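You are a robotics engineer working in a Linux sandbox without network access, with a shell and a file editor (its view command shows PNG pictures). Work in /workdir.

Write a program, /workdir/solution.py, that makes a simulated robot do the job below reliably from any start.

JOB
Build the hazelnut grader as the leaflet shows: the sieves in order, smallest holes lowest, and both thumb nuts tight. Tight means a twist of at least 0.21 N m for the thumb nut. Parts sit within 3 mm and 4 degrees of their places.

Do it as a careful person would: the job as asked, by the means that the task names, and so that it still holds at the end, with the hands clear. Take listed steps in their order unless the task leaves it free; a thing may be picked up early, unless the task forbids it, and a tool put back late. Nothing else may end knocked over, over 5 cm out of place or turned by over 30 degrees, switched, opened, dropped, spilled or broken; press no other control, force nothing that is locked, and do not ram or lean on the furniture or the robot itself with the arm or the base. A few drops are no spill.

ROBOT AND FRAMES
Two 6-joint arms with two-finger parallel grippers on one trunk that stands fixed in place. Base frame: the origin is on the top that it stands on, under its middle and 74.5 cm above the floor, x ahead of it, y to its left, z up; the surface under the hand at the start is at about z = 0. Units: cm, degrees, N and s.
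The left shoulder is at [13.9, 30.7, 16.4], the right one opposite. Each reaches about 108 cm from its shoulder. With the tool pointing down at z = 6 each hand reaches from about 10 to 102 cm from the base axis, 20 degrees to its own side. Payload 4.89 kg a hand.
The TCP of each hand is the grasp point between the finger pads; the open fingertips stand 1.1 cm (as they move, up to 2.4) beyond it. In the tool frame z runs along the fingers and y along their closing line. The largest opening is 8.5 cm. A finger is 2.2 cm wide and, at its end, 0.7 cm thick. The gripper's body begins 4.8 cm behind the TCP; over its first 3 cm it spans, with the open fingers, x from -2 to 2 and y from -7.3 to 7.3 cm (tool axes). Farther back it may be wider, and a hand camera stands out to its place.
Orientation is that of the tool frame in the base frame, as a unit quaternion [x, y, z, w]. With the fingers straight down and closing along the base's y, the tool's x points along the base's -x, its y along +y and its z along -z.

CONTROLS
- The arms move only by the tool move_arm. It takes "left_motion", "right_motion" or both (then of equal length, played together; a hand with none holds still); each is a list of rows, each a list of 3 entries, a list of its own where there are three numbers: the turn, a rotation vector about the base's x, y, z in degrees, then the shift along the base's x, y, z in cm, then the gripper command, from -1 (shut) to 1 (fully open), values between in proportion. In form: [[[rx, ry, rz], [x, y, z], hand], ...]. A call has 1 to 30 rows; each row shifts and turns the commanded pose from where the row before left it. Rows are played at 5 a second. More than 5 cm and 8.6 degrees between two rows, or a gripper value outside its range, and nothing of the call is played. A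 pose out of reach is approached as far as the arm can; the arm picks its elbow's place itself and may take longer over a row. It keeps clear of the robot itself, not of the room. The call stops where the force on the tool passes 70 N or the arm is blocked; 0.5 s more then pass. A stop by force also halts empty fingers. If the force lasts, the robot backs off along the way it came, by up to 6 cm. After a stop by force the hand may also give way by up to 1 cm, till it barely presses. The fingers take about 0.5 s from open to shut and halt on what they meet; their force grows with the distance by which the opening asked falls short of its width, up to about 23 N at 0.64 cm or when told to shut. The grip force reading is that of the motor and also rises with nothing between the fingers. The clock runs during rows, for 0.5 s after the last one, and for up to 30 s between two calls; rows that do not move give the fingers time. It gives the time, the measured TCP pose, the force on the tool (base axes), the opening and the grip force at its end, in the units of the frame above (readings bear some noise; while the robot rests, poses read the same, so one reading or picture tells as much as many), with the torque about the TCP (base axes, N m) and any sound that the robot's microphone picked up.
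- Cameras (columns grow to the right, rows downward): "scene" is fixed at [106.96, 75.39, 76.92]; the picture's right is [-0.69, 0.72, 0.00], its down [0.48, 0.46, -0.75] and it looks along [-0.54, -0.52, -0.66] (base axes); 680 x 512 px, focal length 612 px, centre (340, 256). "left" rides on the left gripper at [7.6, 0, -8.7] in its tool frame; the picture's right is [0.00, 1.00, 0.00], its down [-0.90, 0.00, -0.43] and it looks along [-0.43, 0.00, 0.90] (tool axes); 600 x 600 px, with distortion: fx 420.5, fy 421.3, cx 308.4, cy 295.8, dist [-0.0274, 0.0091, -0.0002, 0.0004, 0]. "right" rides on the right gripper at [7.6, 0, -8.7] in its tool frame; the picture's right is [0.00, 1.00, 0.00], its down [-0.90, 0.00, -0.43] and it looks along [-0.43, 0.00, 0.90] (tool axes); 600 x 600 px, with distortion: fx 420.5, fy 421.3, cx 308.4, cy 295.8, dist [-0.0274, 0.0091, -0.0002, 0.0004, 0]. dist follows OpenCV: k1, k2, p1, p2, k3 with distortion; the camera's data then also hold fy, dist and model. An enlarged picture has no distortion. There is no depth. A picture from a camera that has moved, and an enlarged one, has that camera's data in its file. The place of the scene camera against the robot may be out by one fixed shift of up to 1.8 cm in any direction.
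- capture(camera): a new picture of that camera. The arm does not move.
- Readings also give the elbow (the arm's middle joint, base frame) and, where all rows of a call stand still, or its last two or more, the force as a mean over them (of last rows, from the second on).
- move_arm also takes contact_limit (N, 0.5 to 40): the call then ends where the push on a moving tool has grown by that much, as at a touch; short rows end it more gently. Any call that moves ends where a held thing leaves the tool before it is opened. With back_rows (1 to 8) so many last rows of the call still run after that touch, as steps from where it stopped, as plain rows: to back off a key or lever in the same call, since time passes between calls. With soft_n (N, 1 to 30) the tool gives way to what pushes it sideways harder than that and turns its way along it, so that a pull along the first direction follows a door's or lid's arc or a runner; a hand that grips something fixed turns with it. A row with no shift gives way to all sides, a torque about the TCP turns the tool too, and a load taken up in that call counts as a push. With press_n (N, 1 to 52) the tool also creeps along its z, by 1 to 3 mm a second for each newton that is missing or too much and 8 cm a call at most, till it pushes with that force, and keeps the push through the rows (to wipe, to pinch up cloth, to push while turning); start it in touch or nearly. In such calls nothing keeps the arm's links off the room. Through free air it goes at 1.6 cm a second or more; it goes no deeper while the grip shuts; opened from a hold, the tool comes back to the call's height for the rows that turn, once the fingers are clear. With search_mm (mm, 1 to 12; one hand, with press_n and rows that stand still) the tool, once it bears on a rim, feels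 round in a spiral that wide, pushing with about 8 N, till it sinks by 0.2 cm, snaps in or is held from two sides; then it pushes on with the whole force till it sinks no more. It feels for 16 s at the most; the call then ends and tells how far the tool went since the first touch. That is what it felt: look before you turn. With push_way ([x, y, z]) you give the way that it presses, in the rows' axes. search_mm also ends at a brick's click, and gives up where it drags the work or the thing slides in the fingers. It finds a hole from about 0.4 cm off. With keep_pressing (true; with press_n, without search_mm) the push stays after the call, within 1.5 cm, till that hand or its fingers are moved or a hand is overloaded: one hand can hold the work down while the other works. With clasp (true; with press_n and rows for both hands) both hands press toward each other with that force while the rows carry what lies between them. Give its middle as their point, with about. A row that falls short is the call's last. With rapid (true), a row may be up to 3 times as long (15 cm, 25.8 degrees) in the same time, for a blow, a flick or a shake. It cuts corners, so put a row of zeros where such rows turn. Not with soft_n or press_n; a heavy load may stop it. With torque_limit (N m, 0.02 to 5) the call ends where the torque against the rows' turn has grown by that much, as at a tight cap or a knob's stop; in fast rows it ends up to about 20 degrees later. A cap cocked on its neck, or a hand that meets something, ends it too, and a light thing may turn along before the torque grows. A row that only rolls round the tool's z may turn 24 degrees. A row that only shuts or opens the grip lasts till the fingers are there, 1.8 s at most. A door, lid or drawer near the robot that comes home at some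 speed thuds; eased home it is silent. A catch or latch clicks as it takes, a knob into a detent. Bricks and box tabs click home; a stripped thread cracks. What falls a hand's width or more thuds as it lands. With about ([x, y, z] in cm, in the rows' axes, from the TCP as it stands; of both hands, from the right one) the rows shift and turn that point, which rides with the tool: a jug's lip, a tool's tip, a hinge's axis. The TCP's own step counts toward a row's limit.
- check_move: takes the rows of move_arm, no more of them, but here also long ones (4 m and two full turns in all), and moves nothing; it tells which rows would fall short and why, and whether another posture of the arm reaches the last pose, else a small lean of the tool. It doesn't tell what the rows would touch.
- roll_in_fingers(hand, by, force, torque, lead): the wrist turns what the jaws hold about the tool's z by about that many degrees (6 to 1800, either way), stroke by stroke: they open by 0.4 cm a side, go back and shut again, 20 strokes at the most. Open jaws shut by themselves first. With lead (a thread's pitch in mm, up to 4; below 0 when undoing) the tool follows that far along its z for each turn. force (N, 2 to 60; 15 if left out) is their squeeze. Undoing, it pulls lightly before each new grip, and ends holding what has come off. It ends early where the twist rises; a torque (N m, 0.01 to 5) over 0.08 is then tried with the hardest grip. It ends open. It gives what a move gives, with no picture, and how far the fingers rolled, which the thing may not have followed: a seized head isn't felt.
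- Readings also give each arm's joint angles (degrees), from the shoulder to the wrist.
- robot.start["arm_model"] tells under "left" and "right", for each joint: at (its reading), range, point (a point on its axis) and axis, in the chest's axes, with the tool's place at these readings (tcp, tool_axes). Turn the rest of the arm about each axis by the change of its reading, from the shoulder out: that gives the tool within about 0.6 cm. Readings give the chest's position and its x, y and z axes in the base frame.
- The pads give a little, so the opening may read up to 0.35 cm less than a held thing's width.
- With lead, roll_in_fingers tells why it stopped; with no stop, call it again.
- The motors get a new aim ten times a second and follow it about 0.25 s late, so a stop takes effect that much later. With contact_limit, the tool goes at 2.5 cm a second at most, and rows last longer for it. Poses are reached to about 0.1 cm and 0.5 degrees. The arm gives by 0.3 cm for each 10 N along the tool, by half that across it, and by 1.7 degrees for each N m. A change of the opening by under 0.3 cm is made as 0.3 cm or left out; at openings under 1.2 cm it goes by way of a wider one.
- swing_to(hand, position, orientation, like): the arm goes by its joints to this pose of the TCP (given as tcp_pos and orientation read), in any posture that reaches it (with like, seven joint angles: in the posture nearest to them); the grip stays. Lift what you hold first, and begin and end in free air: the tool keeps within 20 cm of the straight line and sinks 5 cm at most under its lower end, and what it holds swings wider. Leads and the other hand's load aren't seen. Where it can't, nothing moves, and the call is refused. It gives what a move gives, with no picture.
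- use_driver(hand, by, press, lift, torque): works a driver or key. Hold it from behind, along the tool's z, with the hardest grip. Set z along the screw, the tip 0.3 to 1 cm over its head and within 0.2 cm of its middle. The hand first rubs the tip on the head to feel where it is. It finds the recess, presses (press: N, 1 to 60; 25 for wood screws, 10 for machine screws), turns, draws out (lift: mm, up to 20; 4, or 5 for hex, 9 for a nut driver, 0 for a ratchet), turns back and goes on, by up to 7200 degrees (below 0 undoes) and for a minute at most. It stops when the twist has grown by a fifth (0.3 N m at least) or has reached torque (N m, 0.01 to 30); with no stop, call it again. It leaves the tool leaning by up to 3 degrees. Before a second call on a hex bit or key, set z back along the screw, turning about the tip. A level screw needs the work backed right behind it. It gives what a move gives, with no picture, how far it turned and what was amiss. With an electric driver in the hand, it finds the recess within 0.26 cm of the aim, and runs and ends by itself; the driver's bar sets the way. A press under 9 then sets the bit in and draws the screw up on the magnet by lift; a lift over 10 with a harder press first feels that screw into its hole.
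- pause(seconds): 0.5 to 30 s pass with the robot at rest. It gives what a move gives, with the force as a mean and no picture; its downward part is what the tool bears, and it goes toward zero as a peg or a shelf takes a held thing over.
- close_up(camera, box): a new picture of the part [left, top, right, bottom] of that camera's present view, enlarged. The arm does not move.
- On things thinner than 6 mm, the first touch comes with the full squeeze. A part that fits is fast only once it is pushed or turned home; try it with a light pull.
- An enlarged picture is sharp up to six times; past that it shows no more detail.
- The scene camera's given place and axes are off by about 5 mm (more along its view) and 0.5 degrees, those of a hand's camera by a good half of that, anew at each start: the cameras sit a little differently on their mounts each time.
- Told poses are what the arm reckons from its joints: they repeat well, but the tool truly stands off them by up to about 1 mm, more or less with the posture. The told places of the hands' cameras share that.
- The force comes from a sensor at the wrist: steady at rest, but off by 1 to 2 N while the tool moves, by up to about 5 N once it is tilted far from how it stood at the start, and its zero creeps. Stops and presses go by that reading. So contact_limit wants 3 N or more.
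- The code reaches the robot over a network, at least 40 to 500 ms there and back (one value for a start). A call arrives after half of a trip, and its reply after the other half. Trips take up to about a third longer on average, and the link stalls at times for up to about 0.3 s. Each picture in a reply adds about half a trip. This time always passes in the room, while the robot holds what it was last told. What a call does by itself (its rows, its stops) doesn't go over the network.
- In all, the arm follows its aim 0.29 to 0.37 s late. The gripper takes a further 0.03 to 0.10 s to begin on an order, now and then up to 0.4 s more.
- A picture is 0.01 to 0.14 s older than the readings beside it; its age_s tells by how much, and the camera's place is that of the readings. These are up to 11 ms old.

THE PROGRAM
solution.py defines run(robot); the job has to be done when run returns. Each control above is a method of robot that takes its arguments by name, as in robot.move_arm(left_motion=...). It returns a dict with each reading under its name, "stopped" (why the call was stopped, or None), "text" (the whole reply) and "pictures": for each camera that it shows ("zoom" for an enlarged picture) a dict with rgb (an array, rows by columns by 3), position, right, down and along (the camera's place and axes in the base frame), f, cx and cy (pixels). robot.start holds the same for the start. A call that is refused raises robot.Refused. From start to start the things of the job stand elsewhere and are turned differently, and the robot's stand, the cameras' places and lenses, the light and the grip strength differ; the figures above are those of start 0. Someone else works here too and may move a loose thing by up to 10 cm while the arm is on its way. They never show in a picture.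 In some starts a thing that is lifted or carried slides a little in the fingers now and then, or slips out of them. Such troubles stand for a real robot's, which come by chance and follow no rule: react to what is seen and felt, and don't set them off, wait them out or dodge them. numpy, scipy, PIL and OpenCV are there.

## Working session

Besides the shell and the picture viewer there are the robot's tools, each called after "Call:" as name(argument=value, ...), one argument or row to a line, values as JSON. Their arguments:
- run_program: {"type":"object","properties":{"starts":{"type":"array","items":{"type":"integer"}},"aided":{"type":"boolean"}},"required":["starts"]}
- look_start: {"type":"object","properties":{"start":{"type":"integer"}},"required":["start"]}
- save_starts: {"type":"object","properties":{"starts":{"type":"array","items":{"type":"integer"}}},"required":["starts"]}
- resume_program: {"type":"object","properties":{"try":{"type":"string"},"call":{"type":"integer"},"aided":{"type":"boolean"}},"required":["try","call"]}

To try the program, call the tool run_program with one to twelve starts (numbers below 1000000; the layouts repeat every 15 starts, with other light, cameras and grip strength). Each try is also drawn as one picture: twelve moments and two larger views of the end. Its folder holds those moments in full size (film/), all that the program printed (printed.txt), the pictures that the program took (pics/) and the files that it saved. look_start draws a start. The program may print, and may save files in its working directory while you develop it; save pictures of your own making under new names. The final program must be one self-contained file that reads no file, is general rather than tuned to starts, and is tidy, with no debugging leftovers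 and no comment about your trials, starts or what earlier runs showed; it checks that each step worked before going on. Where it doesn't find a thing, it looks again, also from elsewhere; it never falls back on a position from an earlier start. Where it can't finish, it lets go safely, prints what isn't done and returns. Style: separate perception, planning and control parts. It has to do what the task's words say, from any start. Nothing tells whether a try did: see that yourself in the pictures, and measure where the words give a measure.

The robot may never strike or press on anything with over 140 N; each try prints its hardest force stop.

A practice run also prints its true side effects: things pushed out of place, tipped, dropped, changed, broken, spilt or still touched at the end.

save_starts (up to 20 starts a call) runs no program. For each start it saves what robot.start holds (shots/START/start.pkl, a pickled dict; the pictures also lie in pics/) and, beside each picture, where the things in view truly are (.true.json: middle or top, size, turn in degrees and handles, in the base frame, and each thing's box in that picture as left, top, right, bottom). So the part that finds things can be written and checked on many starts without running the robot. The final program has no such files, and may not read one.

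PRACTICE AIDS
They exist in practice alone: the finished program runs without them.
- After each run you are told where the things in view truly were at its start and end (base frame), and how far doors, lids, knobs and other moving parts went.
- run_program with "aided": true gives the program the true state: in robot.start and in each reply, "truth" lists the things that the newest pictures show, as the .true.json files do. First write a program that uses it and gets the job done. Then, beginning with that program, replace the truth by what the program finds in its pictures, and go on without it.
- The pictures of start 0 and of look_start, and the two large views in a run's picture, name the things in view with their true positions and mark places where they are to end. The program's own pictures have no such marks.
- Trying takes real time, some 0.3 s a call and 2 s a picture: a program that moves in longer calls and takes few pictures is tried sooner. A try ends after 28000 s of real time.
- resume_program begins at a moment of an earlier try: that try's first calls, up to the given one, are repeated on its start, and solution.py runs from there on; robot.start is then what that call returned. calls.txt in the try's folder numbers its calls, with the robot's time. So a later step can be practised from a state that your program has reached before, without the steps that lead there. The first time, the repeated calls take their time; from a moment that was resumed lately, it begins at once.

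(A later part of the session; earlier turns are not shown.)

```bash
cd /workdir && cat src/a_head.py && grep -n "def " src/d_control.py
```

```text
"""Builds the hazelnut grader: pan, sieves by hole size, lid, bar, buffers, washers, thumb nuts.

Lengths are in cm, angles in degrees, forces in N. Poses are 4x4 matrices in the base frame.
The file has four parts: geometry, perception, planning and control.
"""
import itertools
from dataclasses import dataclass, replace
from typing import Callable

import cv2
import numpy as np
from scipy.optimize import least_squares
from scipy.spatial.transform import Rotation

# ======================================================================================
# Geometry: poses, the gripper and the parts of the kit
# ======================================================================================

X, Y, Z = np.eye(3)
DOWN = np.diag([-1.0, 1.0, -1.0])  # the tool's axes with the fingers down and no yaw
FULL_OPENING = 8.5

BENCH, MAT, WASHER_REST, STAND_PLATE = 0.0, 0.8, 1.6, 1.6  # heights that parts lie on
RING_TOP = 2.3
SIEVE_PITCH = 2.2  # what each sieve adds to the stack
SIEVE_FLOOR = 1.87  # depth of the perforated plate under the rim
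KNOB_RADIUS, KNOB_HEIGHT = 1.2, 1.72  # of the lid
POST_OFFSET, POST_RADIUS, POST_SHOULDER, POST_TIP = 7.8, 0.64, 22.1, 26.1
THREAD_PITCH = 0.125
SIEVE_COUNT = 7
MAT_SIDE = 33.9  # of the square mat that the small parts are laid out on
WORK_AREA = np.array([[20.0, -50.0], [78.0, 80.0]])  # where parts are looked for


def turn(vector):
    """The rotation matrix of a rotation vector in degrees."""
    return Rotation.from_rotvec(vector, degrees=True).as_matrix()


def turn_vector(matrix):
    return Rotation.from_matrix(matrix).as_rotvec(degrees=True)


def pose(place, axes=np.eye(3)):
    matrix = np.eye(4)
    matrix[:3, :3], matrix[:3, 3] = axes, place
    return matrix


def upright(place, yaw=0.0):
    return pose(place, turn(yaw * Z))


def tool_down(place, yaw=0.0):
    return pose(place, turn(yaw * Z) @ DOWN)


def shifted(frame, shift):
    return pose(frame[:3, 3] + shift, frame[:3, :3])


def at_height(frame, height):
    return shifted(frame, (height - frame[2, 3]) * Z)


def inverse(frame):
    return np.linalg.inv(frame)


def transform(frame, points):
    return np.asarray(points) @ frame[:3, :3].T + frame[:3, 3]


def heading(yaw):
    return turn(yaw * Z) @ X


def wrapped(angle, period=360.0):
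    return (angle + period / 2) % period - period / 2


def yaw_of(frame):
    return float(np.degrees(np.arctan2(frame[1, 0], frame[0, 0])))


def tilt_of(frame):
    """The angle between the frame's z axis and the vertical, either way up."""
    return float(np.degrees(np.arccos(min(1.0, abs(frame[2, 2])))))


def swing(source, target):
    """The smallest rotation that takes one unit vector to another."""
    axis = np.cross(source, target)
    sine = np.linalg.norm(axis)
    if sine < 1e-9:
        return np.eye(3)
    return turn(axis / sine * np.degrees(np.arctan2(sine, source @ target)))


def plan_distance(first, second):
    return float(np.linalg.norm(first[:2, 3] - second[:2, 3]))


def fingertip(opening):
    """How far the fingertips stand beyond the TCP; the fingers swing on links."""
    return float(np.sqrt(5.7 ** 2 - (opening / 2 - 0.6) ** 2) - 3.3)


# An edge is an array of rows [point, tangent] in a part's own frame, whose origin is the middle
# of the part's top. An outline gives the edges that can be seen from an eye in that frame.

def circle(radius, height, count, centre=0.0, flute=0.0):
    """An anticlockwise circle about a point of the x axis; flute gives it twelve waves."""
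    angle = (np.arange(count) + 0.5) * 2 * np.pi / count
    outward = np.column_stack([np.cos(angle), np.sin(angle), 0 * angle])
    points = radius * (1 + flute * np.cos(12 * angle))[:, None] * outward + centre * X + height * Z
    tangents = np.cross(Z, outward) - (12 * flute * np.sin(12 * angle))[:, None] * outward
    return np.stack([points, tangents], axis=1)


def line(start, end, count):
    start, end = np.array(start, float), np.array(end, float)
    points = start + ((np.arange(count) + 0.5) / count)[:, None] * (end - start)
    return np.stack([points, np.tile((end - start) / np.linalg.norm(end - start), (count, 1))], axis=1)


def rectangle(length, width, height, spacing):
    corners = [np.array([a * length / 2, b * width / 2, height]) for a, b in ((1, 1), (-1, 1), (-1, -1), (1, -1))]
    return np.concatenate([line(a, b, int(np.linalg.norm(b - a) / spacing))
                           for a, b in zip(corners, corners[1:] + corners[:1])])


def wall_in_view(edge, eye):
    return np.sum(np.cross(edge[:, 1], Z) * (eye - edge[:, 0]), axis=1) > 0


def near_side(edge, eye):
    return edge[wall_in_view(edge, eye)]


def far_side(edge, eye):
    return edge[~wall_in_view(edge, eye)]


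def sight_radius(edge, eye, height, centre=0.0):
    """How far from a vertical axis the lines of sight to an edge pass a given height."""
    points = edge[:, 0]
    crossing = points + (eye - points) * ((height - points[:, 2]) / (eye[2] - points[:, 2]))[:, None]
    return np.hypot(crossing[:, 0] - centre, crossing[:, 1])


def seen_through(edge, eye, radius, centre=0.0):
    return edge[sight_radius(edge, eye, 0.0, centre) < radius]


def seen_past(edge, eye, radius, low, high):
    """The part of an edge that a column on the z axis leaves in view."""
    hidden = np.zeros(len(edge), bool)
    for height in np.linspace(low, high, 16):
        hidden |= (edge[:, 0, 2] <= height) & (sight_radius(edge, eye, height) < radius)
    return edge[~hidden]


def seen_round(edge, eye, sections, bore):
    """The part of an edge that a bored solid leaves in view; its sections are rows of radius, top and bottom."""
    sight = (eye - edge[:, 0]) / np.linalg.norm(eye - edge[:, 0], axis=1, keepdims=True)
    points = edge[:, None, 0] + np.arange(0.1, 3, 0.1)[:, None] * sight[:, None]
    radius, height = np.hypot(points[..., 0], points[..., 1]), points[..., 2]
    inside = np.any([(radius < outer - 0.05) & (height < top - 0.03) & (height > bottom + 0.03)
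                     for outer, top, bottom in sections], axis=0) & (radius > bore + 0.05)
    return edge[~inside.any(axis=1)]


def silhouette(points, eye, count):
    """The edge round a convex body, in even steps as an eye sees it."""
    local = (points - eye) @ swing(Z, eye / np.linalg.norm(eye))
    flat = local[:, :2] / local[:, 2:]
    loop = cv2.convexHull(flat.astype(np.float32), returnPoints=False)[:, 0]
    loop = np.append(loop, loop[0])
    lengths = np.append(0, np.cumsum(np.linalg.norm(np.diff(flat[loop], axis=0), axis=1)))
    stops = np.column_stack([np.interp(np.linspace(0, lengths[-1], count + 1), lengths, each) for each in points[loop].T])
    steps = np.diff(stops, axis=0)
    return np.stack([stops[:-1] + steps / 2, steps / np.linalg.norm(steps, axis=1, keepdims=True)], axis=1)


def flanks(radius, low, high, count, eye, centre=0.0):
    """The two straight sides of a vertical cylinder's silhouette."""
    toward = np.array([eye[0] - centre, eye[1], 0.0])
    distance = max(np.linalg.norm(toward), radius * 1.01)
    feet = [centre * X + turn(side * np.degrees(np.arccos(radius / distance)) * Z) @ toward * radius / distance
            for side in (-1, 1)]
    return np.concatenate([line(foot + low * Z, foot + high * Z, count) for foot in feet])


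def narrowed(outline, across, share):
    """An outline that is squeezed to a share of its width along one direction."""
    squeeze = np.eye(3) - (1 - share) * np.outer(across, across)
    return lambda eye: [edge @ squeeze for edge in outline(eye)]


def pan_outline(eye):
    return [circle(4.99, 0, 120), circle(4.75, 0, 100), near_side(circle(4.99, -SIEVE_PITCH, 120), eye)]


def sieve_outline(eye):
    return pan_outline(eye) + [seen_through(circle(4.32, -SIEVE_FLOOR, 120), eye, 4.7)]


def lid_outline(eye):
    return [seen_past(circle(4.95, -KNOB_HEIGHT, 140), eye, KNOB_RADIUS + 0.1, -KNOB_HEIGHT, 0),
            far_side(circle(KNOB_RADIUS, -0.15, 60), eye), near_side(circle(KNOB_RADIUS, -KNOB_HEIGHT, 60), eye),
            flanks(KNOB_RADIUS, 0.12 - KNOB_HEIGHT, -0.2, 8, eye)]


def bar_outline(eye):
    edges = [rectangle(18.4, 2.2, 0, 0.25), near_side(rectangle(18.4, 2.2, -1.0, 0.5), eye)]
    for centre in (-POST_OFFSET, POST_OFFSET):
        edges += [circle(0.49, 0, 36, centre), seen_through(circle(0.49, -1.0, 24, centre), eye, 0.45, centre)]
    return edges


def washer_outline(eye):
    return [circle(0.8, 0, 80), circle(0.434, 0, 60), near_side(circle(0.8, -0.17, 40), eye),
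            seen_through(circle(0.434, -0.17, 30), eye, 0.39)]


def washer_rest_outline(eye):
    """The narrow block that a washer lies on, in the washer's frame."""
    return [seen_past(rectangle(3.6, 0.8, -0.2, 0.1), eye, 0.9, -0.2, 0)]


def buffer_outline(eye):
    """Black rubber shows little but its silhouette. This outline holds from any side."""
    rims = [circle(radius, height, 60) for radius, height in ((0.925, 0.0), (1.0, -0.075), (1.0, -1.025), (0.925, -1.1))]
    bores = [circle(0.454, height, 18) for height, side in ((0.0, 1), (-1.1, -1))
             if side * (eye[2] - height) > 0.3 * np.linalg.norm(eye)]
    return [silhouette(np.concatenate(rims)[:, 0], eye, 110)] + bores


def nut_outline(eye):
    """A fluted disc with chamfers, on a hub. This outline holds from any side."""
    edges = [circle(radius, height, count, flute=0.022) for radius, height, count in
             ((1.403, -0.075, 120), (1.325, 0.0, 48), (0.435, 0.0, 48), (1.403, -0.925, 96), (1.325, -1.0, 48))]
    edges += [circle(0.8, -1.0, 24), circle(0.8, -1.325, 60), circle(0.725, -1.4, 48), circle(0.435, -1.4, 36),
              flanks(1.403, -0.9, -0.1, 12, eye), flanks(0.8, -1.3, -1.05, 4, eye)]
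    return [seen_round(np.concatenate(edges), eye, [(1.403, 0.0, -1.0), (0.8, 0.0, -1.4)], 0.435)]


def post_outline(eye, covered_to=POST_SHOULDER):
    """A post's threaded end, about the middle of its tip, above whatever is already on it."""
    return [circle(0.3, 0, 32), far_side(circle(0.395, -0.19, 32), eye),
            flanks(0.395, covered_to + 0.1 - POST_TIP, -0.25, 24, eye)]


def mat_outline(eye):
    return [rectangle(MAT_SIDE, MAT_SIDE, 0, 0.7)]


def corner_outline(eye):
    """A mat's edges near a corner; the x axis points out along the diagonal."""
    return [line((-0.8, side * 0.8, 0), (-2.2, side * 2.2, 0), 30) for side in (-1, 1)]


def stand_outline(eye, stack_top=0.0):
    """The stand about the middle of its foot, with a stack of the given height on it."""
    edges = [rectangle(20.0, 12.7, STAND_PLATE - 0.1, 0.7)]
    for centre in (-POST_OFFSET, POST_OFFSET):
        edges.append(flanks(POST_RADIUS, 3.0, POST_SHOULDER - 4.0, 26, eye, centre))
        if stack_top < POST_SHOULDER - 1:  # later the bar and the nuts hide the posts' ends
            edges += [flanks(POST_RADIUS, POST_SHOULDER - 4.0, POST_SHOULDER - 0.2, 6, eye, centre),
                      flanks(0.395, POST_SHOULDER + 0.3, POST_TIP - 0.25, 12, eye, centre), circle(0.3, POST_TIP, 8, centre)]
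    if stack_top > RING_TOP:
        return [seen_past(edge, eye, 5.2, RING_TOP, stack_top) for edge in edges]
    return edges + [circle(5.42, RING_TOP, 80), circle(4.7, RING_TOP, 80)]


@dataclass(frozen=True)
class Kind:
    """What is known of one kind of part."""
    name: str
    outline: Callable
    height: float
    radius: float
    grip_width: float = 0.0  # the opening when it is held
    grip_depth: float = 0.0  # how far the fingertips reach under its top
    period: float = 0.0  # the yaw after which its outline repeats; 0 if it is round
    spigot: float = 0.0  # how deep it nests in the part below
    rest: float = MAT  # the height that it is laid out at
    grip_to: float = 0.0  # the opening that is asked for; rubber must stay round

    @property
    def small(self):
        return self.radius < 2

    @property
    def rolls(self):
        """Whether it may come to lie on its side."""
        return self.small and self.height > 0.5 * self.radius

    @property
    def overhang(self):
        """How far the fingertips reach under its foot."""
        return max(0.0, self.grip_depth - self.height)

    def is_held(self, opening):
        return max(0.5 * self.grip_width, self.grip_to + 0.1, self.grip_width - 0.45) < opening < self.grip_width + 0.25

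    def hull(self):
        """Points that span the part."""
        points = np.concatenate(self.outline(1000 * Z))[:, 0]
        return np.vstack([points, points * [1, 1, 0] - self.height * Z])


STAND = Kind("stand", stand_outline, 0.0, 10.0, period=180.0, rest=BENCH)
SQUARE_MAT = Kind("mat", mat_outline, MAT, MAT_SIDE / 2, period=90.0, rest=BENCH)
PAN = Kind("catch pan", pan_outline, 2.9, 5.0, 0.4, 1.4, spigot=0.7)
SIEVE = Kind("sieve", sieve_outline, 2.9, 5.0, 0.4, 1.4, spigot=0.7)
LID = Kind("lid", lid_outline, 2.7, 5.0, 2.4, 1.4, spigot=0.7)
BAR = Kind("clamp bar", bar_outline, 1.0, 9.3, 2.2, 0.75, period=180.0)
BUFFER = Kind("rubber buffer", buffer_outline, 1.1, 1.0, 2.0, 0.85, grip_to=1.55)
WASHER = Kind("washer", washer_outline, 0.17, 0.8, 1.6, 0.55, rest=WASHER_REST)
REST = Kind("washer rest", washer_rest_outline, 0.8, 1.8)
NUT = Kind("thumb nut", nut_outline, 1.4, 1.4, 2.8, 1.05, period=30.0)
GROUPS = ((SIEVE, PAN, LID), (BAR,), (BUFFER, WASHER, NUT))  # kinds that are looked for together


@dataclass(eq=False)
class Part:
    kind: Kind
    frame: np.ndarray
    support: float = 1.0
    holes: float = 0.0  # a sieve's hole diameter

    @property
    def fallen(self):
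        return self.frame[2, 2] < 0.7

    @property
    def span(self):
        return transform(self.frame, self.kind.hull())

    @property
    def foot(self):
        """The height of what it lies on."""
        return float(self.span[:, 2].min())

    @property
    def on_rest(self):
        return self.kind is WASHER and abs(self.foot - WASHER_REST) < 0.4

    @property
    def lies_flat(self):
        """Whether it is a washer with no room under its rim."""
        return self.kind is WASHER and self.foot < MAT + 0.4

    @property
    def middle(self):
        """The middle of what the fingers hold of a small part."""
        return transform(self.frame, -0.5 * Z)
24:    def __init__(self, robot, side):
34:    def note(self, reply):
41:    def call(self, control, **arguments):
47:    def play(self, rows, **options):
60:    def check_load(self):
65:    def move(self, *waypoints, pace=4.0):
75:    def travel(self, target):
78:    def feel(self, target, pace=0.15, limit=TOUCH):
82:    def rise(self, height=TRANSIT_HEIGHT):
86:    def grip(self, opening):
91:    def release(self):
95:    def put_down(self, tool):
101:    def drag(self, start, end):
111:    def screw(self, start, angle, twist, squeeze):
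123:    def holding_at(self, frame):
127:    def look(self, points=None, margin=0.0):
133:    def look_into(self, box):
136:    def look_at(self, kind, frame, margin):
139:    def look_past_load(self, points=None, margin=0.0):
145:    def view(self, picture):
154:    def __init__(self, robot):
166:    def stack_top(self):
170:    def stand_kind(self):
175:    def seated(self):
178:    def obstacles(self, but=None):
183:    def missing(self, kind):
186:    def candidates(self, kind):
197:    def arm_for(self, place):
204:    def park_other(self, arm):
212:    def stations(self, near=None):
221:    def find_stand(self):
232:    def survey(self, kind):
253:    def survey_stack_top(self, kind):
262:    def examine(self, arm, view, kinds, ledge=None):
280:    def calibration_sieve(self, arm):
290:    def calibrate(self, arm):
312:    def stereo(self, arm, tool, point, margin):
323:    def find_post(self, arm, post, yaw):
334:    def find_corner(self, washer):
343:    def find_nest(self, arm, step, tool):
360:    def find_seat(self, arm, step, yaw):
373:    def measure(self, arm, part, grip):
390:    def make_sure_of(self, arm, part):
396:    def see_load(self, arm):
404:    def inspect(self, arm, step):
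415:    def look_over_place(self, step):
428:    def next_part(self, step):
444:    def choose_grip(self, arm, part, step):
450:    def reach_around(self, arm, part, step):
467:    def take(self, arm, part, step):
488:    def tip(self, arm, part):
512:    def perch(self, washer):
534:    def bring_over(self, arm, step, seat):
542:    def insert(self, arm, step, seat):
560:    def set_down(self, arm, step, yaw):
569:    def free_hands(self):
580:    def install(self, step, part):
589:    def tighten(self, arm, step, frame):
600:    def do_step(self, step, resumed):
610:    def retry(self, action):
623:    def prepare(self):
630:    def advance(self):
634:    def withdraw(self):
640:def run(robot):
```

```bash
cd /workdir && cmp solution.py tmp/final_b.py && echo same && sed -n 1,150p src/d_control.py
```

```text
same


# ======================================================================================
# Control: the arms, and the build with its checks
# ======================================================================================

STILL = (np.zeros(3), np.zeros(3))
TOUCH = 4.0  # the force that ends a careful move
DRAG_PRESS = 8.0
PIVOT_LIMIT = 15.0  # a load that has pivoted further in the fingers is laid down and taken anew
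LIGHT_GRIP, HARDEST_GRIP = 15.0, 60.0
TIGHT = 0.25  # the twist (N m) that a nut has to bear twice, with a margin over the 0.21 that it needs
FIRM = 0.4  # the twist that it gets unless the pads slip first
ATTEMPTS = 8


class Setback(Exception):
    """A step went wrong in a way that another attempt may mend."""


class Arm:
    """One arm with its gripper and its camera."""

    def __init__(self, robot, side):
        self.robot, self.side = robot, side
        self.offset = np.zeros(3)  # from the TCP's reading to where the camera's told place puts it
        self.note(robot.start)
        self.lens = robot.start["pictures"][side]
        self.told_mount = self.mount = inverse(self.tool) @ told_frame(self.lens)
        self.asked_opening = FULL_OPENING
        self.load = None  # the part that is held, with its frame in the tool's
        self.taken_at = None  # the tool's pose when it gripped the load

    def note(self, reply):
        self.reading = pose(reply[f"{self.side}_tcp_pos"], Rotation.from_quat(reply[f"{self.side}_orientation"]).as_matrix())
        self.tool = shifted(self.reading, self.offset)
        self.opening = reply[f"{self.side}_grip_width"]
        self.wrist = reply[f"{self.side}_joint angles"][-1]
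        return reply

    def call(self, control, **arguments):
        try:
            return getattr(self.robot, control)(**arguments)
        except self.robot.Refused as refusal:
            raise Setback(f"{control} was refused: {refusal}") from refusal

    def play(self, rows, **options):
        """Plays rows of turn and shift; tells why the arm did not get to their end, if it did not."""
        hand = float(np.clip(2 * self.asked_opening / FULL_OPENING - 1, -1, 1))
        for first in range(0, len(rows), 30):
            batch = rows[first:first + 30]
            goal = self.tool[:3, 3] + np.sum([shift for _, shift in batch], axis=0)
            motion = [[spin.tolist(), shift.tolist(), hand] for spin, shift in batch]
            reply = self.note(self.call("move_arm", **{f"{self.side}_motion": motion}, **options))
            self.check_load()
            if reply["stopped"] or np.linalg.norm(self.tool[:3, 3] - goal) > 2.0:
                return reply["stopped"] or "out of reach"
        return None

    def check_load(self):
        if self.load and not self.load.kind.is_held(self.opening):
            name, self.load = self.load.kind.name, None
            raise Setback(f"the {name} slipped out of the fingers")

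    def move(self, *waypoints, pace=4.0):
        """Goes through some poses in free air and comes to rest at the last."""
        rows = []
        for start, end in zip((self.tool, *waypoints), waypoints):
            leg = motion_rows(start, end, pace)
            rows += leg + [STILL] * bool(leg)
        stopped = self.play(rows + [STILL] * 2)
        if stopped or np.linalg.norm(self.tool[:3, 3] - waypoints[-1][:3, 3]) > 0.6:
            raise Setback(f"the {self.side} arm fell short: {stopped or 'out of reach'}")

    def travel(self, target):
        self.move(*route(self.tool, target), pace=3.0 if self.load else 4.5)

    def feel(self, target, pace=0.15, limit=TOUCH):
        """Goes slowly toward a pose; tells whether a touch ended the move."""
        return bool(self.play(motion_rows(self.tool, target, pace) + [STILL], contact_limit=limit))

    def rise(self, height=TRANSIT_HEIGHT):
        if self.tool[2, 3] < height - 0.5:
            self.move(at_height(self.tool, height), pace=3.0)

    def grip(self, opening):
        if opening != self.asked_opening:
            self.asked_opening = opening
            self.play([STILL] * 3)

    def release(self):
        kind, self.load = self.load.kind, None
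        self.grip(open_width(kind))

    def put_down(self, tool):
        """Lowers the load till it touches, at a tool pose or a little above it, and lets go."""
        self.travel(shifted(tool, 3.0 * Z))
        self.feel(shifted(tool, -0.3 * Z), 0.3)
        self.release()

    def drag(self, start, end):
        """Draws what lies under the shut fingertips along, from one tool pose to another."""
        self.move(shifted(start, 0.4 * Z), pace=0.6)
        self.play([STILL] * 8, press_n=DRAG_PRESS)
        if self.tool[2, 3] - start[2, 3] > 0.4:
            raise Setback("the fingertips met something")
        self.play(motion_rows(start, end, 0.3) + [STILL] * 3, press_n=DRAG_PRESS)
        self.play([(np.zeros(3), 0.3 * Z)] * 4)
        self.move(shifted(self.tool, 3.0 * Z))

    def screw(self, start, angle, twist, squeeze):
        """Rolls a nut down its thread from a tool pose and turns the open hand back; tells whether the twist was reached."""
        self.move(at_height(start, self.tool[2, 3]))
        wrist = self.wrist
        reply = self.note(self.call("roll_in_fingers", hand=self.side, by=angle, force=squeeze, torque=twist,
                                    lead=10 * THREAD_PITCH))
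        self.asked_opening = self.opening
        print("   screw", angle, twist, reply["fingers rolled"], bool(reply["stopped"]), np.round(self.tool[:3, 3], 2))
        count = int(abs(wrist - self.wrist) / 8.0) + 1
        self.play([((wrist - self.wrist) / count * Z, np.zeros(3))] * count)
        return "rose to the torque" in (reply["stopped"] or "")

    def holding_at(self, frame):
        """The tool pose that brings the load to a pose."""
        return frame @ inverse(self.load.frame)

    def look(self, points=None, margin=0.0):
        """A picture of the whole view, or an enlarged one of some points and a margin (cm) around them."""
        if points is None:
            return self.view(self.call("capture", camera=self.side)["pictures"][self.side])
        return self.look_into(Camera(self.lens, self.tool @ self.mount).box_around(np.atleast_2d(points), margin))

    def look_into(self, box):
        return self.view(self.call("close_up", camera=self.side, box=box)["pictures"]["zoom"])

    def look_at(self, kind, frame, margin):
        return self.look(transform(frame, kind.hull()), margin)

    def look_past_load(self, points=None, margin=0.0):
        view = self.look(points, margin)
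        if self.load:
            view.cover(transform(view.tool @ self.load.frame, 1.03 * self.load.kind.hull()))
        return view

    def view(self, picture):
        self.tool = told_frame(picture) @ inverse(self.told_mount)
        self.offset = self.tool[:3, 3] - self.reading[:3, 3]
        return View(picture, self.tool, self.mount, self.opening)
```

```bash
cd /workdir && sed -n 528,660p src/d_control.py; ls runs | tail -20
```

```text
            arm.move(at_height(stroke[0], arm.tool[2, 3]), shifted(stroke[0], 2.5 * Z))
            self.make_sure_of(arm, washer)
            arm.drag(*stroke)
            washer.frame = shifted(washer.frame, 0.9 * (stroke[1] - stroke[0])[:3, 3])
        raise Setback("a washer can't be brought to the mat's corner")

    def bring_over(self, arm, step, seat):
        """Brings the load to a little above where it enters its place, and looks how it sits in the fingers."""
        above = arm.holding_at(shifted(seat, (step.entry + 1.6) * Z))
        arm.move(at_height(above, max(arm.tool[2, 3], above[2, 3])), above, pace=3.0)
        if not self.see_load(arm):
            raise Setback(f"the {step.kind.name} can't be made out in the fingers")
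        arm.move(arm.holding_at(shifted(seat, (step.entry + 0.9) * Z)), pace=0.4)

    def insert(self, arm, step, seat):
        """Feels for the way in at one aim after another; tells whether the load is in far enough to be let go."""
        for aim in step.aims(seat):
            if tilt_of(arm.load.frame) > PIVOT_LIMIT:
                raise Setback(f"the {step.kind.name} has turned in the fingers")
            arm.move(arm.holding_at(shifted(aim, (step.entry + 0.35) * Z)), pace=0.4)
            touched = arm.feel(arm.holding_at(shifted(aim, -0.7 * Z)), 0.1 if step.post else 0.15)
            seen = self.see_load(arm)
            reached = arm.tool @ arm.load.frame
            short = reached[2, 3] - step.top
            print("   down", np.round(reached[:3, 3] - seat[:3, 3], 2), round(tilt_of(reached), 1), touched, seen)
            if touched and step.has_entered(reached) and (seen or short < 0.5):
                return True
            arm.move(shifted(arm.tool, (max(step.entry - short, 0.0) + (0.7 if seen else 1.5)) * Z), pace=0.4)
            if not seen:
                break
        return False

    def set_down(self, arm, step, yaw):
        """Lowers the load into its place and lets go of it there."""
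        for _ in range(3):
            seat = self.find_seat(arm, step, yaw)
            self.bring_over(arm, step, seat)
            if self.insert(arm, step, seat):
                return arm.release()
        raise Setback(f"the {step.kind.name} won't go into its place")

    def free_hands(self):
        """Lays down what is held, lets go of what is pinched and lifts both hands clear."""
        for arm in self.arms.values():
            if arm.load:
                arm.put_down(arm.taken_at)
            if arm.asked_opening < max(arm.opening - 0.1, 0.5):
                arm.grip(arm.opening + 1.2)
            arm.rise()

    # ---------------------------------------------------------------- the steps

    def install(self, step, part):
        """Takes a part to its place; gives the arm that did it and the part's pose there."""
        arm = self.arm_for(part.frame[:3, 3])
        self.set_down(arm, step, self.take(arm, part, step))
        frame = self.inspect(arm, step)
        if not step.is_placed(frame, self.stand):
            raise Setback(f"the {step.kind.name} sits askew")
        return arm, frame

    def tighten(self, arm, step, frame):
        """Runs a nut down its thread onto its washer, pulls it up firmly and tries whether it holds."""
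        self.reach_around(arm, Part(NUT, upright(frame[:3, 3], yaw_of(frame))), step)
        starts = flute_phases(arm.tool)
        tight = any(arm.screw(start, 1080.0, TIGHT, LIGHT_GRIP) for start in starts)
        if tight:
            pulls = [arm.screw(start, 60.0, FIRM, HARDEST_GRIP) for start in starts]
            tight = any(pulls) or any(arm.screw(start, 90.0, TIGHT, HARDEST_GRIP) for start in starts)
        if not step.is_seated(self.inspect(arm, step), self.stand) or not tight:
            raise Setback("a thumb nut is not tight on its washer")

    def do_step(self, step, resumed):
        """One attempt at a step. A resumed one begins with a look at how far the last one got."""
        arm, frame = self.look_over_place(step) if resumed else (None, None)
        if frame is None:
            arm, frame = self.install(step, self.next_part(step))
        elif not step.is_placed(frame, self.stand):
            arm, frame = self.install(step, Part(step.kind, frame))
        if step.kind is NUT:
            self.tighten(arm, step, frame)

    def retry(self, action):
        """Does an action, which is told whether it follows a setback; then nothing is taken to be where it was."""
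        for attempt in range(ATTEMPTS):
            try:
                if attempt:
                    self.free_hands()
                    self.loose = []
                return action(attempt > 0)
            except Setback as setback:
                if attempt == ATTEMPTS - 1:
                    raise
                print(f"Setback: {setback}.")

    def prepare(self):
        for arm in self.arms.values():
            arm.rise(SURVEY_HEIGHT)
        self.retry(lambda _: self.find_stand())
        for arm in self.arms.values():
            self.retry(lambda _: self.calibrate(arm))

    def advance(self):
        self.retry(lambda resumed: self.do_step(self.to_do[0], resumed))
        self.done.append(self.to_do.pop(0))

    def withdraw(self):
        self.free_hands()
        for side, arm in self.arms.items():
            arm.travel(tool_down(PARKING[side]))


def run(robot):
    builder = Builder(robot)
    try:
        builder.prepare()
        while builder.to_do:
            builder.advance()
        print("The grader is built and both thumb nuts are tight.")
    except Setback as setback:
        print(f"Giving up: {setback}. Not done: {', '.join(step.kind.name for step in builder.to_do)}.")
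    try:
        builder.retry(lambda _: builder.withdraw())
    except Setback as setback:
        print(f"The hands could not withdraw: {setback}.")
025_start115
025_start116
025_start117
025_start118
025_start119
025_start120
025_start121
026_start107
027_start122
027_start123
027_start124
027_start125
027_start126
027_start127
027_start128
027_start129
027_start130
027_start131
027_start132
027_start133
```

```bash
cd /workdir && ls runs/027_start122 && for s in 122 129 130 124; do echo == $s; grep -n -i "roll_in" runs/027_start$s/calls.txt; done; cat runs/027_start122/printed.txt; grep -n "def flute_phases" -A14 src/c_planning.py
```

```text
calls.txt
film
film.png
pics
printed.txt
solution.py
== 122
533:533 1173.2 s roll_in_fingers
536:536 1252.1 s roll_in_fingers
539:539 1273.6 s roll_in_fingers
542:542 1289.8 s roll_in_fingers
545:545 1299.5 s roll_in_fingers
548:548 1311.3 s roll_in_fingers
594:594 1451.8 s roll_in_fingers
597:597 1521.0 s roll_in_fingers
600:600 1542.0 s roll_in_fingers
603:603 1551.8 s roll_in_fingers
606:606 1569.3 s roll_in_fingers
609:609 1579.2 s roll_in_fingers
612:612 1590.7 s roll_in_fingers
== 129
488:488 1160.0 s roll_in_fingers
491:491 1239.4 s roll_in_fingers
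494:494 1262.3 s roll_in_fingers
497:497 1281.9 s roll_in_fingers
500:500 1299.2 s roll_in_fingers
503:503 1309.4 s roll_in_fingers
549:549 1453.0 s roll_in_fingers
552:552 1523.5 s roll_in_fingers
555:555 1544.5 s roll_in_fingers
558:558 1564.5 s roll_in_fingers
561:561 1585.0 s roll_in_fingers
564:564 1596.3 s roll_in_fingers
567:567 1607.6 s roll_in_fingers
== 130
449:449 1170.1 s roll_in_fingers
452:452 1250.2 s roll_in_fingers
455:455 1264.6 s roll_in_fingers
458:458 1286.6 s roll_in_fingers
461:461 1299.2 s roll_in_fingers
464:464 1311.5 s roll_in_fingers
467:467 1332.0 s roll_in_fingers
517:517 1502.0 s roll_in_fingers
520:520 1573.3 s roll_in_fingers
523:523 1595.4 s roll_in_fingers
526:526 1606.5 s roll_in_fingers
529:529 1625.3 s roll_in_fingers
532:532 1636.0 s roll_in_fingers
535:535 1657.3 s roll_in_fingers
== 124
438:438 969.3 s roll_in_fingers
441:441 1048.3 s roll_in_fingers
444:444 1071.0 s roll_in_fingers
447:447 1088.4 s roll_in_fingers
450:450 1104.2 s roll_in_fingers
453:453 1123.3 s roll_in_fingers
503:503 1271.2 s roll_in_fingers
506:506 1342.1 s roll_in_fingers
509:509 1363.1 s roll_in_fingers
512:512 1382.3 s roll_in_fingers
515:515 1399.5 s roll_in_fingers
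518:518 1415.3 s roll_in_fingers
521:521 1435.1 s roll_in_fingers
Setback: the sieve slipped out of the fingers.
Setback: the sieve is no longer under the fingers.
Setback: the sieve slipped out of the fingers.
Setback: the lid slipped out of the fingers.
The grader is built and both thumb nuts are tight.
238:def flute_phases(tool):
239-    """A tool pose at several yaws, since the pads hold a nut better at some places on its flutes than at others."""
240-    return [tool_down(tool[:3, 3], tool_yaw(tool) + share * NUT.period) for share in (0.0, 0.5, 0.25, -0.25)]
241-
242-
243-def calibration_poses(place):
244-    """Views of one thing from two heights and with the hand rolled both ways."""
245-    return [tool_down((place[0] + ahead, place[1], height), yaw) for ahead, height, yaw in
246-            ((8, TRANSIT_HEIGHT, 90), (0, 12, 90), (0, 12, 0), (0, 12, -90), (8, TRANSIT_HEIGHT, -90))]
247-
248-
249-def route(start, end, height=TRANSIT_HEIGHT):
250-    """Waypoints that go straight up, across above the posts and straight down."""
251-    if plan_distance(start, end) < 1.0 and abs(tool_yaw(start) - tool_yaw(end)) < 5:
252-        return [end]
```

```bash
cd /workdir && ls runs | head -150 | tr '\n' ' '; echo; cat runs/026_start107/printed.txt | tail -60; ls tmp | tr '\n' ' '; cat dev/x5.py
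```

```text
002_start1 003_start1 004_start13 005_start2 006_start5 007_start0 008_start1 009_start1 010_start1 011_start1 012_start3 012_start4 012_start6 012_start7 013_start1 014_start15 014_start17 014_start18 014_start19 014_start20 014_start21 014_start22 014_start23 014_start24 014_start25 015_start0 015_start10 015_start11 015_start2 015_start3 015_start8 015_start9 016_start1 017_start1 018_start1 019_start0 019_start2 019_start3 020_start0 020_start2 020_start3 020_start4 021_start26 021_start27 021_start28 021_start29 021_start30 021_start31 021_start32 021_start33 021_start34 021_start35 021_start36 021_start37 022_start38 022_start39 022_start40 022_start41 022_start42 022_start43 022_start44 022_start45 022_start46 022_start47 023_start100 023_start101 023_start102 023_start103 023_start104 023_start105 023_start106 023_start107 023_start108 023_start109 024_start107 025_start110 025_start111 025_start112 025_start113 025_start114 025_start115 025_start116 025_start117 025_start118 025_start119 025_start120 025_start121 026_start107 027_start122 027_start123 027_start124 027_start125 027_start126 027_start127 027_start128 027_start129 027_start130 027_start131 027_start132 027_start133 
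a.png a1.py b.png buffers.pkl corr5.npy e1.py e2.py f15.txt f17.txt f18.txt f19.txt f20.txt f21.txt f22.txt f23.txt f24.txt f25.txt fall.py final_a.py final_b.py leaf.png log.txt m.png m2.png o_b.png o_bar.png o_lid0.png o_lid1.png o_n.png o_p.png o_r.png o_r2.png o_s.png o_w.png oldm.py p.py parts.png scenes0.png scenes1.png scenes2.png sol_mod.py src_015 src_019 src_021 src_022 src_025 src_027 state_308.pkl import sys; sys.path.insert(0,'/workdir/dev')
from replay import *
from sol_mod import *
log=load('24_107'); st=state('23_107',14); nut=upright((46.9,7.4,25.72)); last=None
for i,(nm,k,r) in enumerate(log):
    if nm=='roll_in_fingers': last=(k['by'],k['torque'],k['force'],r['fingers rolled'],bool(r['stopped']),r['strokes'])
    if nm=='close_up':
        pic=list(unpack(r)['pictures'].values())[0]; w=next(x['left_grip_width'] for _,_,x in log[i::-1] if 'left_grip_width' in x)
        v=View(pic,told_frame(pic)@inverse(st['arms']['left'][0]),st['arms']['left'][1],w)
        f=fit_level([v],NUT,nut,.3,.3); print(last,'yaw %.1f sup %.2f'%(-((-yaw_of(f.frame)+2)%30-2),f.support),'tool %.0f'%tool_yaw(v.tool))
```

```bash
cd /workdir && cat dev/replay.py | head -60; timeout 300 python dev/x5.py; ls runs/024_start107 runs/026_start107; cat runs/024_start107/printed.txt | cut -c1-400 | head -60
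```

```text
# replay.py run [first last]: replays a recorded try through the current code; lists and draws the fits made in a range of calls
import sys,pickle,glob,time,os
import numpy as np, cv2
os.chdir('/workdir/tmp'); sys.path.insert(0,'/workdir/dev')
import h as H
S=H.S
exec(open('/workdir/dev/wrap.py').read(),S.__dict__); S.DEV['write']=False
def unpack(rep):
    d=dict(rep); d['pictures']={k:{**v,'rgb':cv2.imdecode(v['rgb'],1)} if v['rgb'].ndim<3 else v for k,v in rep['pictures'].items()}; return d
def folder(run):
    a,_,b=str(run).partition('_'); return glob.glob(f'/workdir/runs/{int(a):03d}_start{b or "*"}')[0]
def load(run):
    f=open(folder(run)+'/rec.pkl','rb'); out=[]
    while True:
        try: out.append(pickle.load(f))
        except EOFError: return out[0] if isinstance(out[0],list) else out
def state(run,name): return pickle.load(open(folder(run)+f'/state_{name}.pkl','rb'))
def getview(run,i,name=0,log=None):
    log=log or load(run); st=state(run,name); nm,k,rep=log[i]; side=k['camera']; pic=list(unpack(rep)['pictures'].values())[0]
    w=next(r[side+'_grip_width'] for _,_,r in log[i::-1] if side+'_grip_width' in r)
    return S.View(pic,S.told_frame(pic)@S.inverse(st['arms'][side][0]),st['arms'][side][1],w)
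def truth(log,i,*names): return [(t['name'],t['centre'],t['yaw'],t['tilt'],t['foot_top_z']) for t in log[i][2].get('truth',[]) if any(n in t['name'] for n in names)]
if __name__=='__main__':
    log=load(sys.argv[1]); a,b=int(sys.argv[2]),int(sys.argv[3])
    for i in range(a,min(b+1,len(log))):
        nm,k,r=log[i]; side=k.get('camera') or k.get('hand') or ('left' if 'left_motion' in k else 'right')
        if 't' in r and side+'_tcp_pos' in r:
            T=H.readpose(r,side)
            print(i,nm[:5],side[0],r['t'],r[side+'_tcp_pos'],'yaw %.1f tilt %.1f'%(S.tool_yaw(T),S.tilt_of(T)),'w',r[side+'_grip_width'],'F',r[side+'_wrist_force'],'T',r[side+'_torque'],(r['stopped'] or '')[:60],*([truth(log,i,*sys.argv[4:])] if sys.argv[4:] else []))
        else: print(i,nm,side[0],k.get('box',''),*([truth(log,i,*sys.argv[4:])] if sys.argv[4:] else []))
None yaw -0.0 sup 0.81 tool -1
(360, 0.12, 15, 14.0, True, 2) yaw -25.0 sup 0.77 tool -1
(90, 0.16, 15, 16.0, True, 2) yaw -28.0 sup 0.78 tool -1
(90, 0.21, 15, 20.0, True, 2) yaw -2.6 sup 0.83 tool -1
(360, 0.24, 15, 20.0, True, 2) yaw -7.0 sup 0.79 tool -1
(90, 0.24, 60, 55.0, True, 2) yaw -10.2 sup 0.77 tool -1
(60, 0.35, 60, 47.0, True, 2) yaw -12.1 sup 0.76 tool -2
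(60, 0.35, 60, 60.0, False, 1) yaw -11.8 sup 0.79 tool -2
(90, 0.24, 60, 55.0, True, 2) yaw -12.7 sup 0.78 tool -2
(90, 0.24, 15, 34.0, True, 2) yaw -12.5 sup 0.76 tool -2
(90, 0.27, 60, 70.0, True, 2) yaw -13.3 sup 0.75 tool -2
(90, 0.3, 60, 56.0, True, 2) yaw -13.4 sup 0.73 tool -1
(60, 0.24, 60, 60.0, False, 1) yaw -13.6 sup 0.76 tool 6
(60, 0.35, 60, 60.0, False, 1) yaw -13.9 sup 0.74 tool 6
(60, 0.24, 60, 1.0, True, 2) yaw -14.1 sup 0.77 tool 13
(60, 0.35, 60, 0.0, True, 2) yaw -14.3 sup 0.78 tool 13
(60, 0.24, 60, 9.0, True, 2) yaw -14.5 sup 0.78 tool 21
(60, 0.35, 60, 60.0, False, 2) yaw -15.1 sup 0.79 tool 21
runs/024_start107:
calls.txt
film
film.png
log.txt
pics
printed.txt
rec.pkl
solution.py

runs/026_start107:
calls.txt
film
film.png
log.txt
pics
printed.txt
rec.pkl
solution.py
```

```bash
cd /workdir && for s in 100 101 102 103 104 105 106 107 108 109; do echo == $s; grep -i "screw" runs/023_start$s/printed.txt; done; diff runs/026_start107/solution.py solution.py | head -80
```

```text
== 100
== 101
== 102
== 103
== 104
== 105
== 106
== 107
== 108
== 109
425,427c425,428
<     profiles = [(1.15, [(inner - 0.03, tip + 0.05), (inner + 0.8, tip + 0.05), (inner + 0.8, tip - 4), (inner - 0.03, tip - 4)]),
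<                 (0.9, [(inner + 0.5, tip - 0.4), (inner + 1.4, tip - 0.4), (inner + 2.0, tip - 5), (inner + 0.5, tip - 5)]),
<                 (2.0, [(inner, tip - 4.2), (inner + 2.9, tip - 4.2), (7.3, -6.5), (0, -7.5), (0, -4.6)])]
---
>     pad = [(inner - 0.03, tip + 0.05), (inner + 0.8, tip + 0.05), (inner + 0.8, tip - 4), (inner - 0.03, tip - 4)]
>     back = [(inner + 0.5, tip - 0.4), (inner + 1.4, tip - 0.4), (inner + 2.0, tip - 5), (inner + 0.5, tip - 5)]
>     links = [(inner, tip - 4.2), (inner + 2.9, tip - 4.2), (7.3, -6.5), (0, -7.5), (0, -4.6)]
>     profiles = [(1.15, pad), (0.9, back), (2.0, links)]
1057c1058,1059
<         rooms = [clearance(side, tool_down(start + along * direction, yaw), 0.0, obstacles) for along in np.linspace(0, length, 9)]
---
>         rooms = [clearance(side, tool_down(start + along * direction, yaw), 0.0, obstacles)
>                  for along in np.linspace(0, length, 9)]
1123c1125
< FIRM = 0.35  # the twist that it gets unless the pads slip first
---
> FIRM = 0.4  # the twist that it gets unless the pads slip first
1228d1229
<         print("   screw", angle, twist, reply["fingers rolled"], bool(reply["stopped"]), np.round(self.tool[:3, 3], 2))
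1352c1353,1354
<                     view.cover(np.concatenate([circle(radius, height, 16) for height in (STAND_PLATE, top)])[:, 0] + [x, y, 0])
---
>                     rims = np.concatenate([circle(radius, height, 16) for height in (STAND_PLATE, top)])
>                     view.cover(rims[:, 0] + [x, y, 0])
1377c1379,1380
<         fixed = [(self.stand @ pose(post * POST_OFFSET * X), 1.0) for post in (-1, 1)] + [(self.stand, 0.0 if ledge else 4.0)]
---
>         fixed = [(self.stand @ pose(post * POST_OFFSET * X), 1.0) for post in (-1, 1)]
>         fixed.append((self.stand, 0.0 if ledge else 4.0))
1518d1520
<         print("   placed", np.round(fit.frame[:3, 3] - step.seat(self.stand)[:3, 3], 2), round(tilt_of(fit.frame), 1), round(fit.support, 2))
1531d1532
<         print("   over", np.round(fit.frame[:3, 3] - seat[:3, 3], 2), round(tilt_of(fit.frame), 1), round(fit.support, 2), round(least, 2))
1545c1546,1548
<             if not part.kind.rolls or not part.fallen and plan_grip(arm.side, part, step.seat(self.stand), self.obstacles(but=part)):
---
>             if not part.kind.rolls:
>                 return part
>             if not part.fallen and plan_grip(arm.side, part, step.seat(self.stand), self.obstacles(but=part)):
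1607d1609
<         print("   tip", np.round(part.middle, 1), np.round(part.frame[:3, 2], 1), [(np.round(t[:3, 3], 1), round(tool_yaw(t)), round(tilt_of(t)), round(merit(arm.side, t, part.kind, self.obstacles()), 1)) for t in plan])
1632d1633
<             print("   stroke", np.round(washer.frame[:3, 3], 2), np.round(stroke[1][:2, 3], 2), round(tool_yaw(stroke[0])), np.round(corner[:2, 3], 2))
1658d1658
<             print("   down", np.round(reached[:3, 3] - seat[:3, 3], 2), round(tilt_of(reached), 1), touched, seen)
1699,1703c1699,1702
< 
<         def bears(twist, angle, squeeze=HARDEST_GRIP, rolls=4):
<             return any(arm.screw(start, angle, twist, squeeze) for start in starts[:rolls])
< 
<         tight = bears(TIGHT, 1080.0, LIGHT_GRIP) and (bears(FIRM, 60.0, rolls=2) or bears(TIGHT, 90.0))
---
>         tight = any(arm.screw(start, 1080.0, TIGHT, LIGHT_GRIP) for start in starts)
>         if tight:
>             pulls = [arm.screw(start, 60.0, FIRM, HARDEST_GRIP) for start in starts]
>             tight = any(pulls) or any(arm.screw(start, 90.0, TIGHT, HARDEST_GRIP) for start in starts)
1760,1845d1758
< 
< 
< # ---- dev wrapper ----
< import pickle as _pk, os as _os, time as _tm, traceback as _tb, sys as _sys
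< DEV = dict(stop_after=None, state=None, hook=None)
< import builtins as _bi
< def print(*a):
<     if not DEV.get('write', True): return _bi.print(*a)
<     with open('log.txt', 'a') as f: _bi.print(*a, file=f)
<     if str(a[0]).startswith(('Setback', 'Giv', '== end', '== x')): _bi.print(str(a[0])[:70])
< class _Log:
<     def __init__(s): s.n = 0; s.f = open('rec.pkl', 'wb') if DEV.get('write', True) else None
<     def __len__(s): return s.n
<     def append(s, e):
<         s.n += 1
<         if s.f: _pk.dump(e, s.f); s.f.flush()
< class _Rec:
<     def __init__(s, r):
<         s._r = r; s.Refused = r.Refused; s.start = r.start; s.log = _Log(); s.t = r.start.get('t'); s.truth = r.start.get('truth')
<         s.log.append(('start', {'state': DEV['state']}, s._strip(r.start)))
<     def _strip(s, rep):
<         if not s.log.f: return None
```

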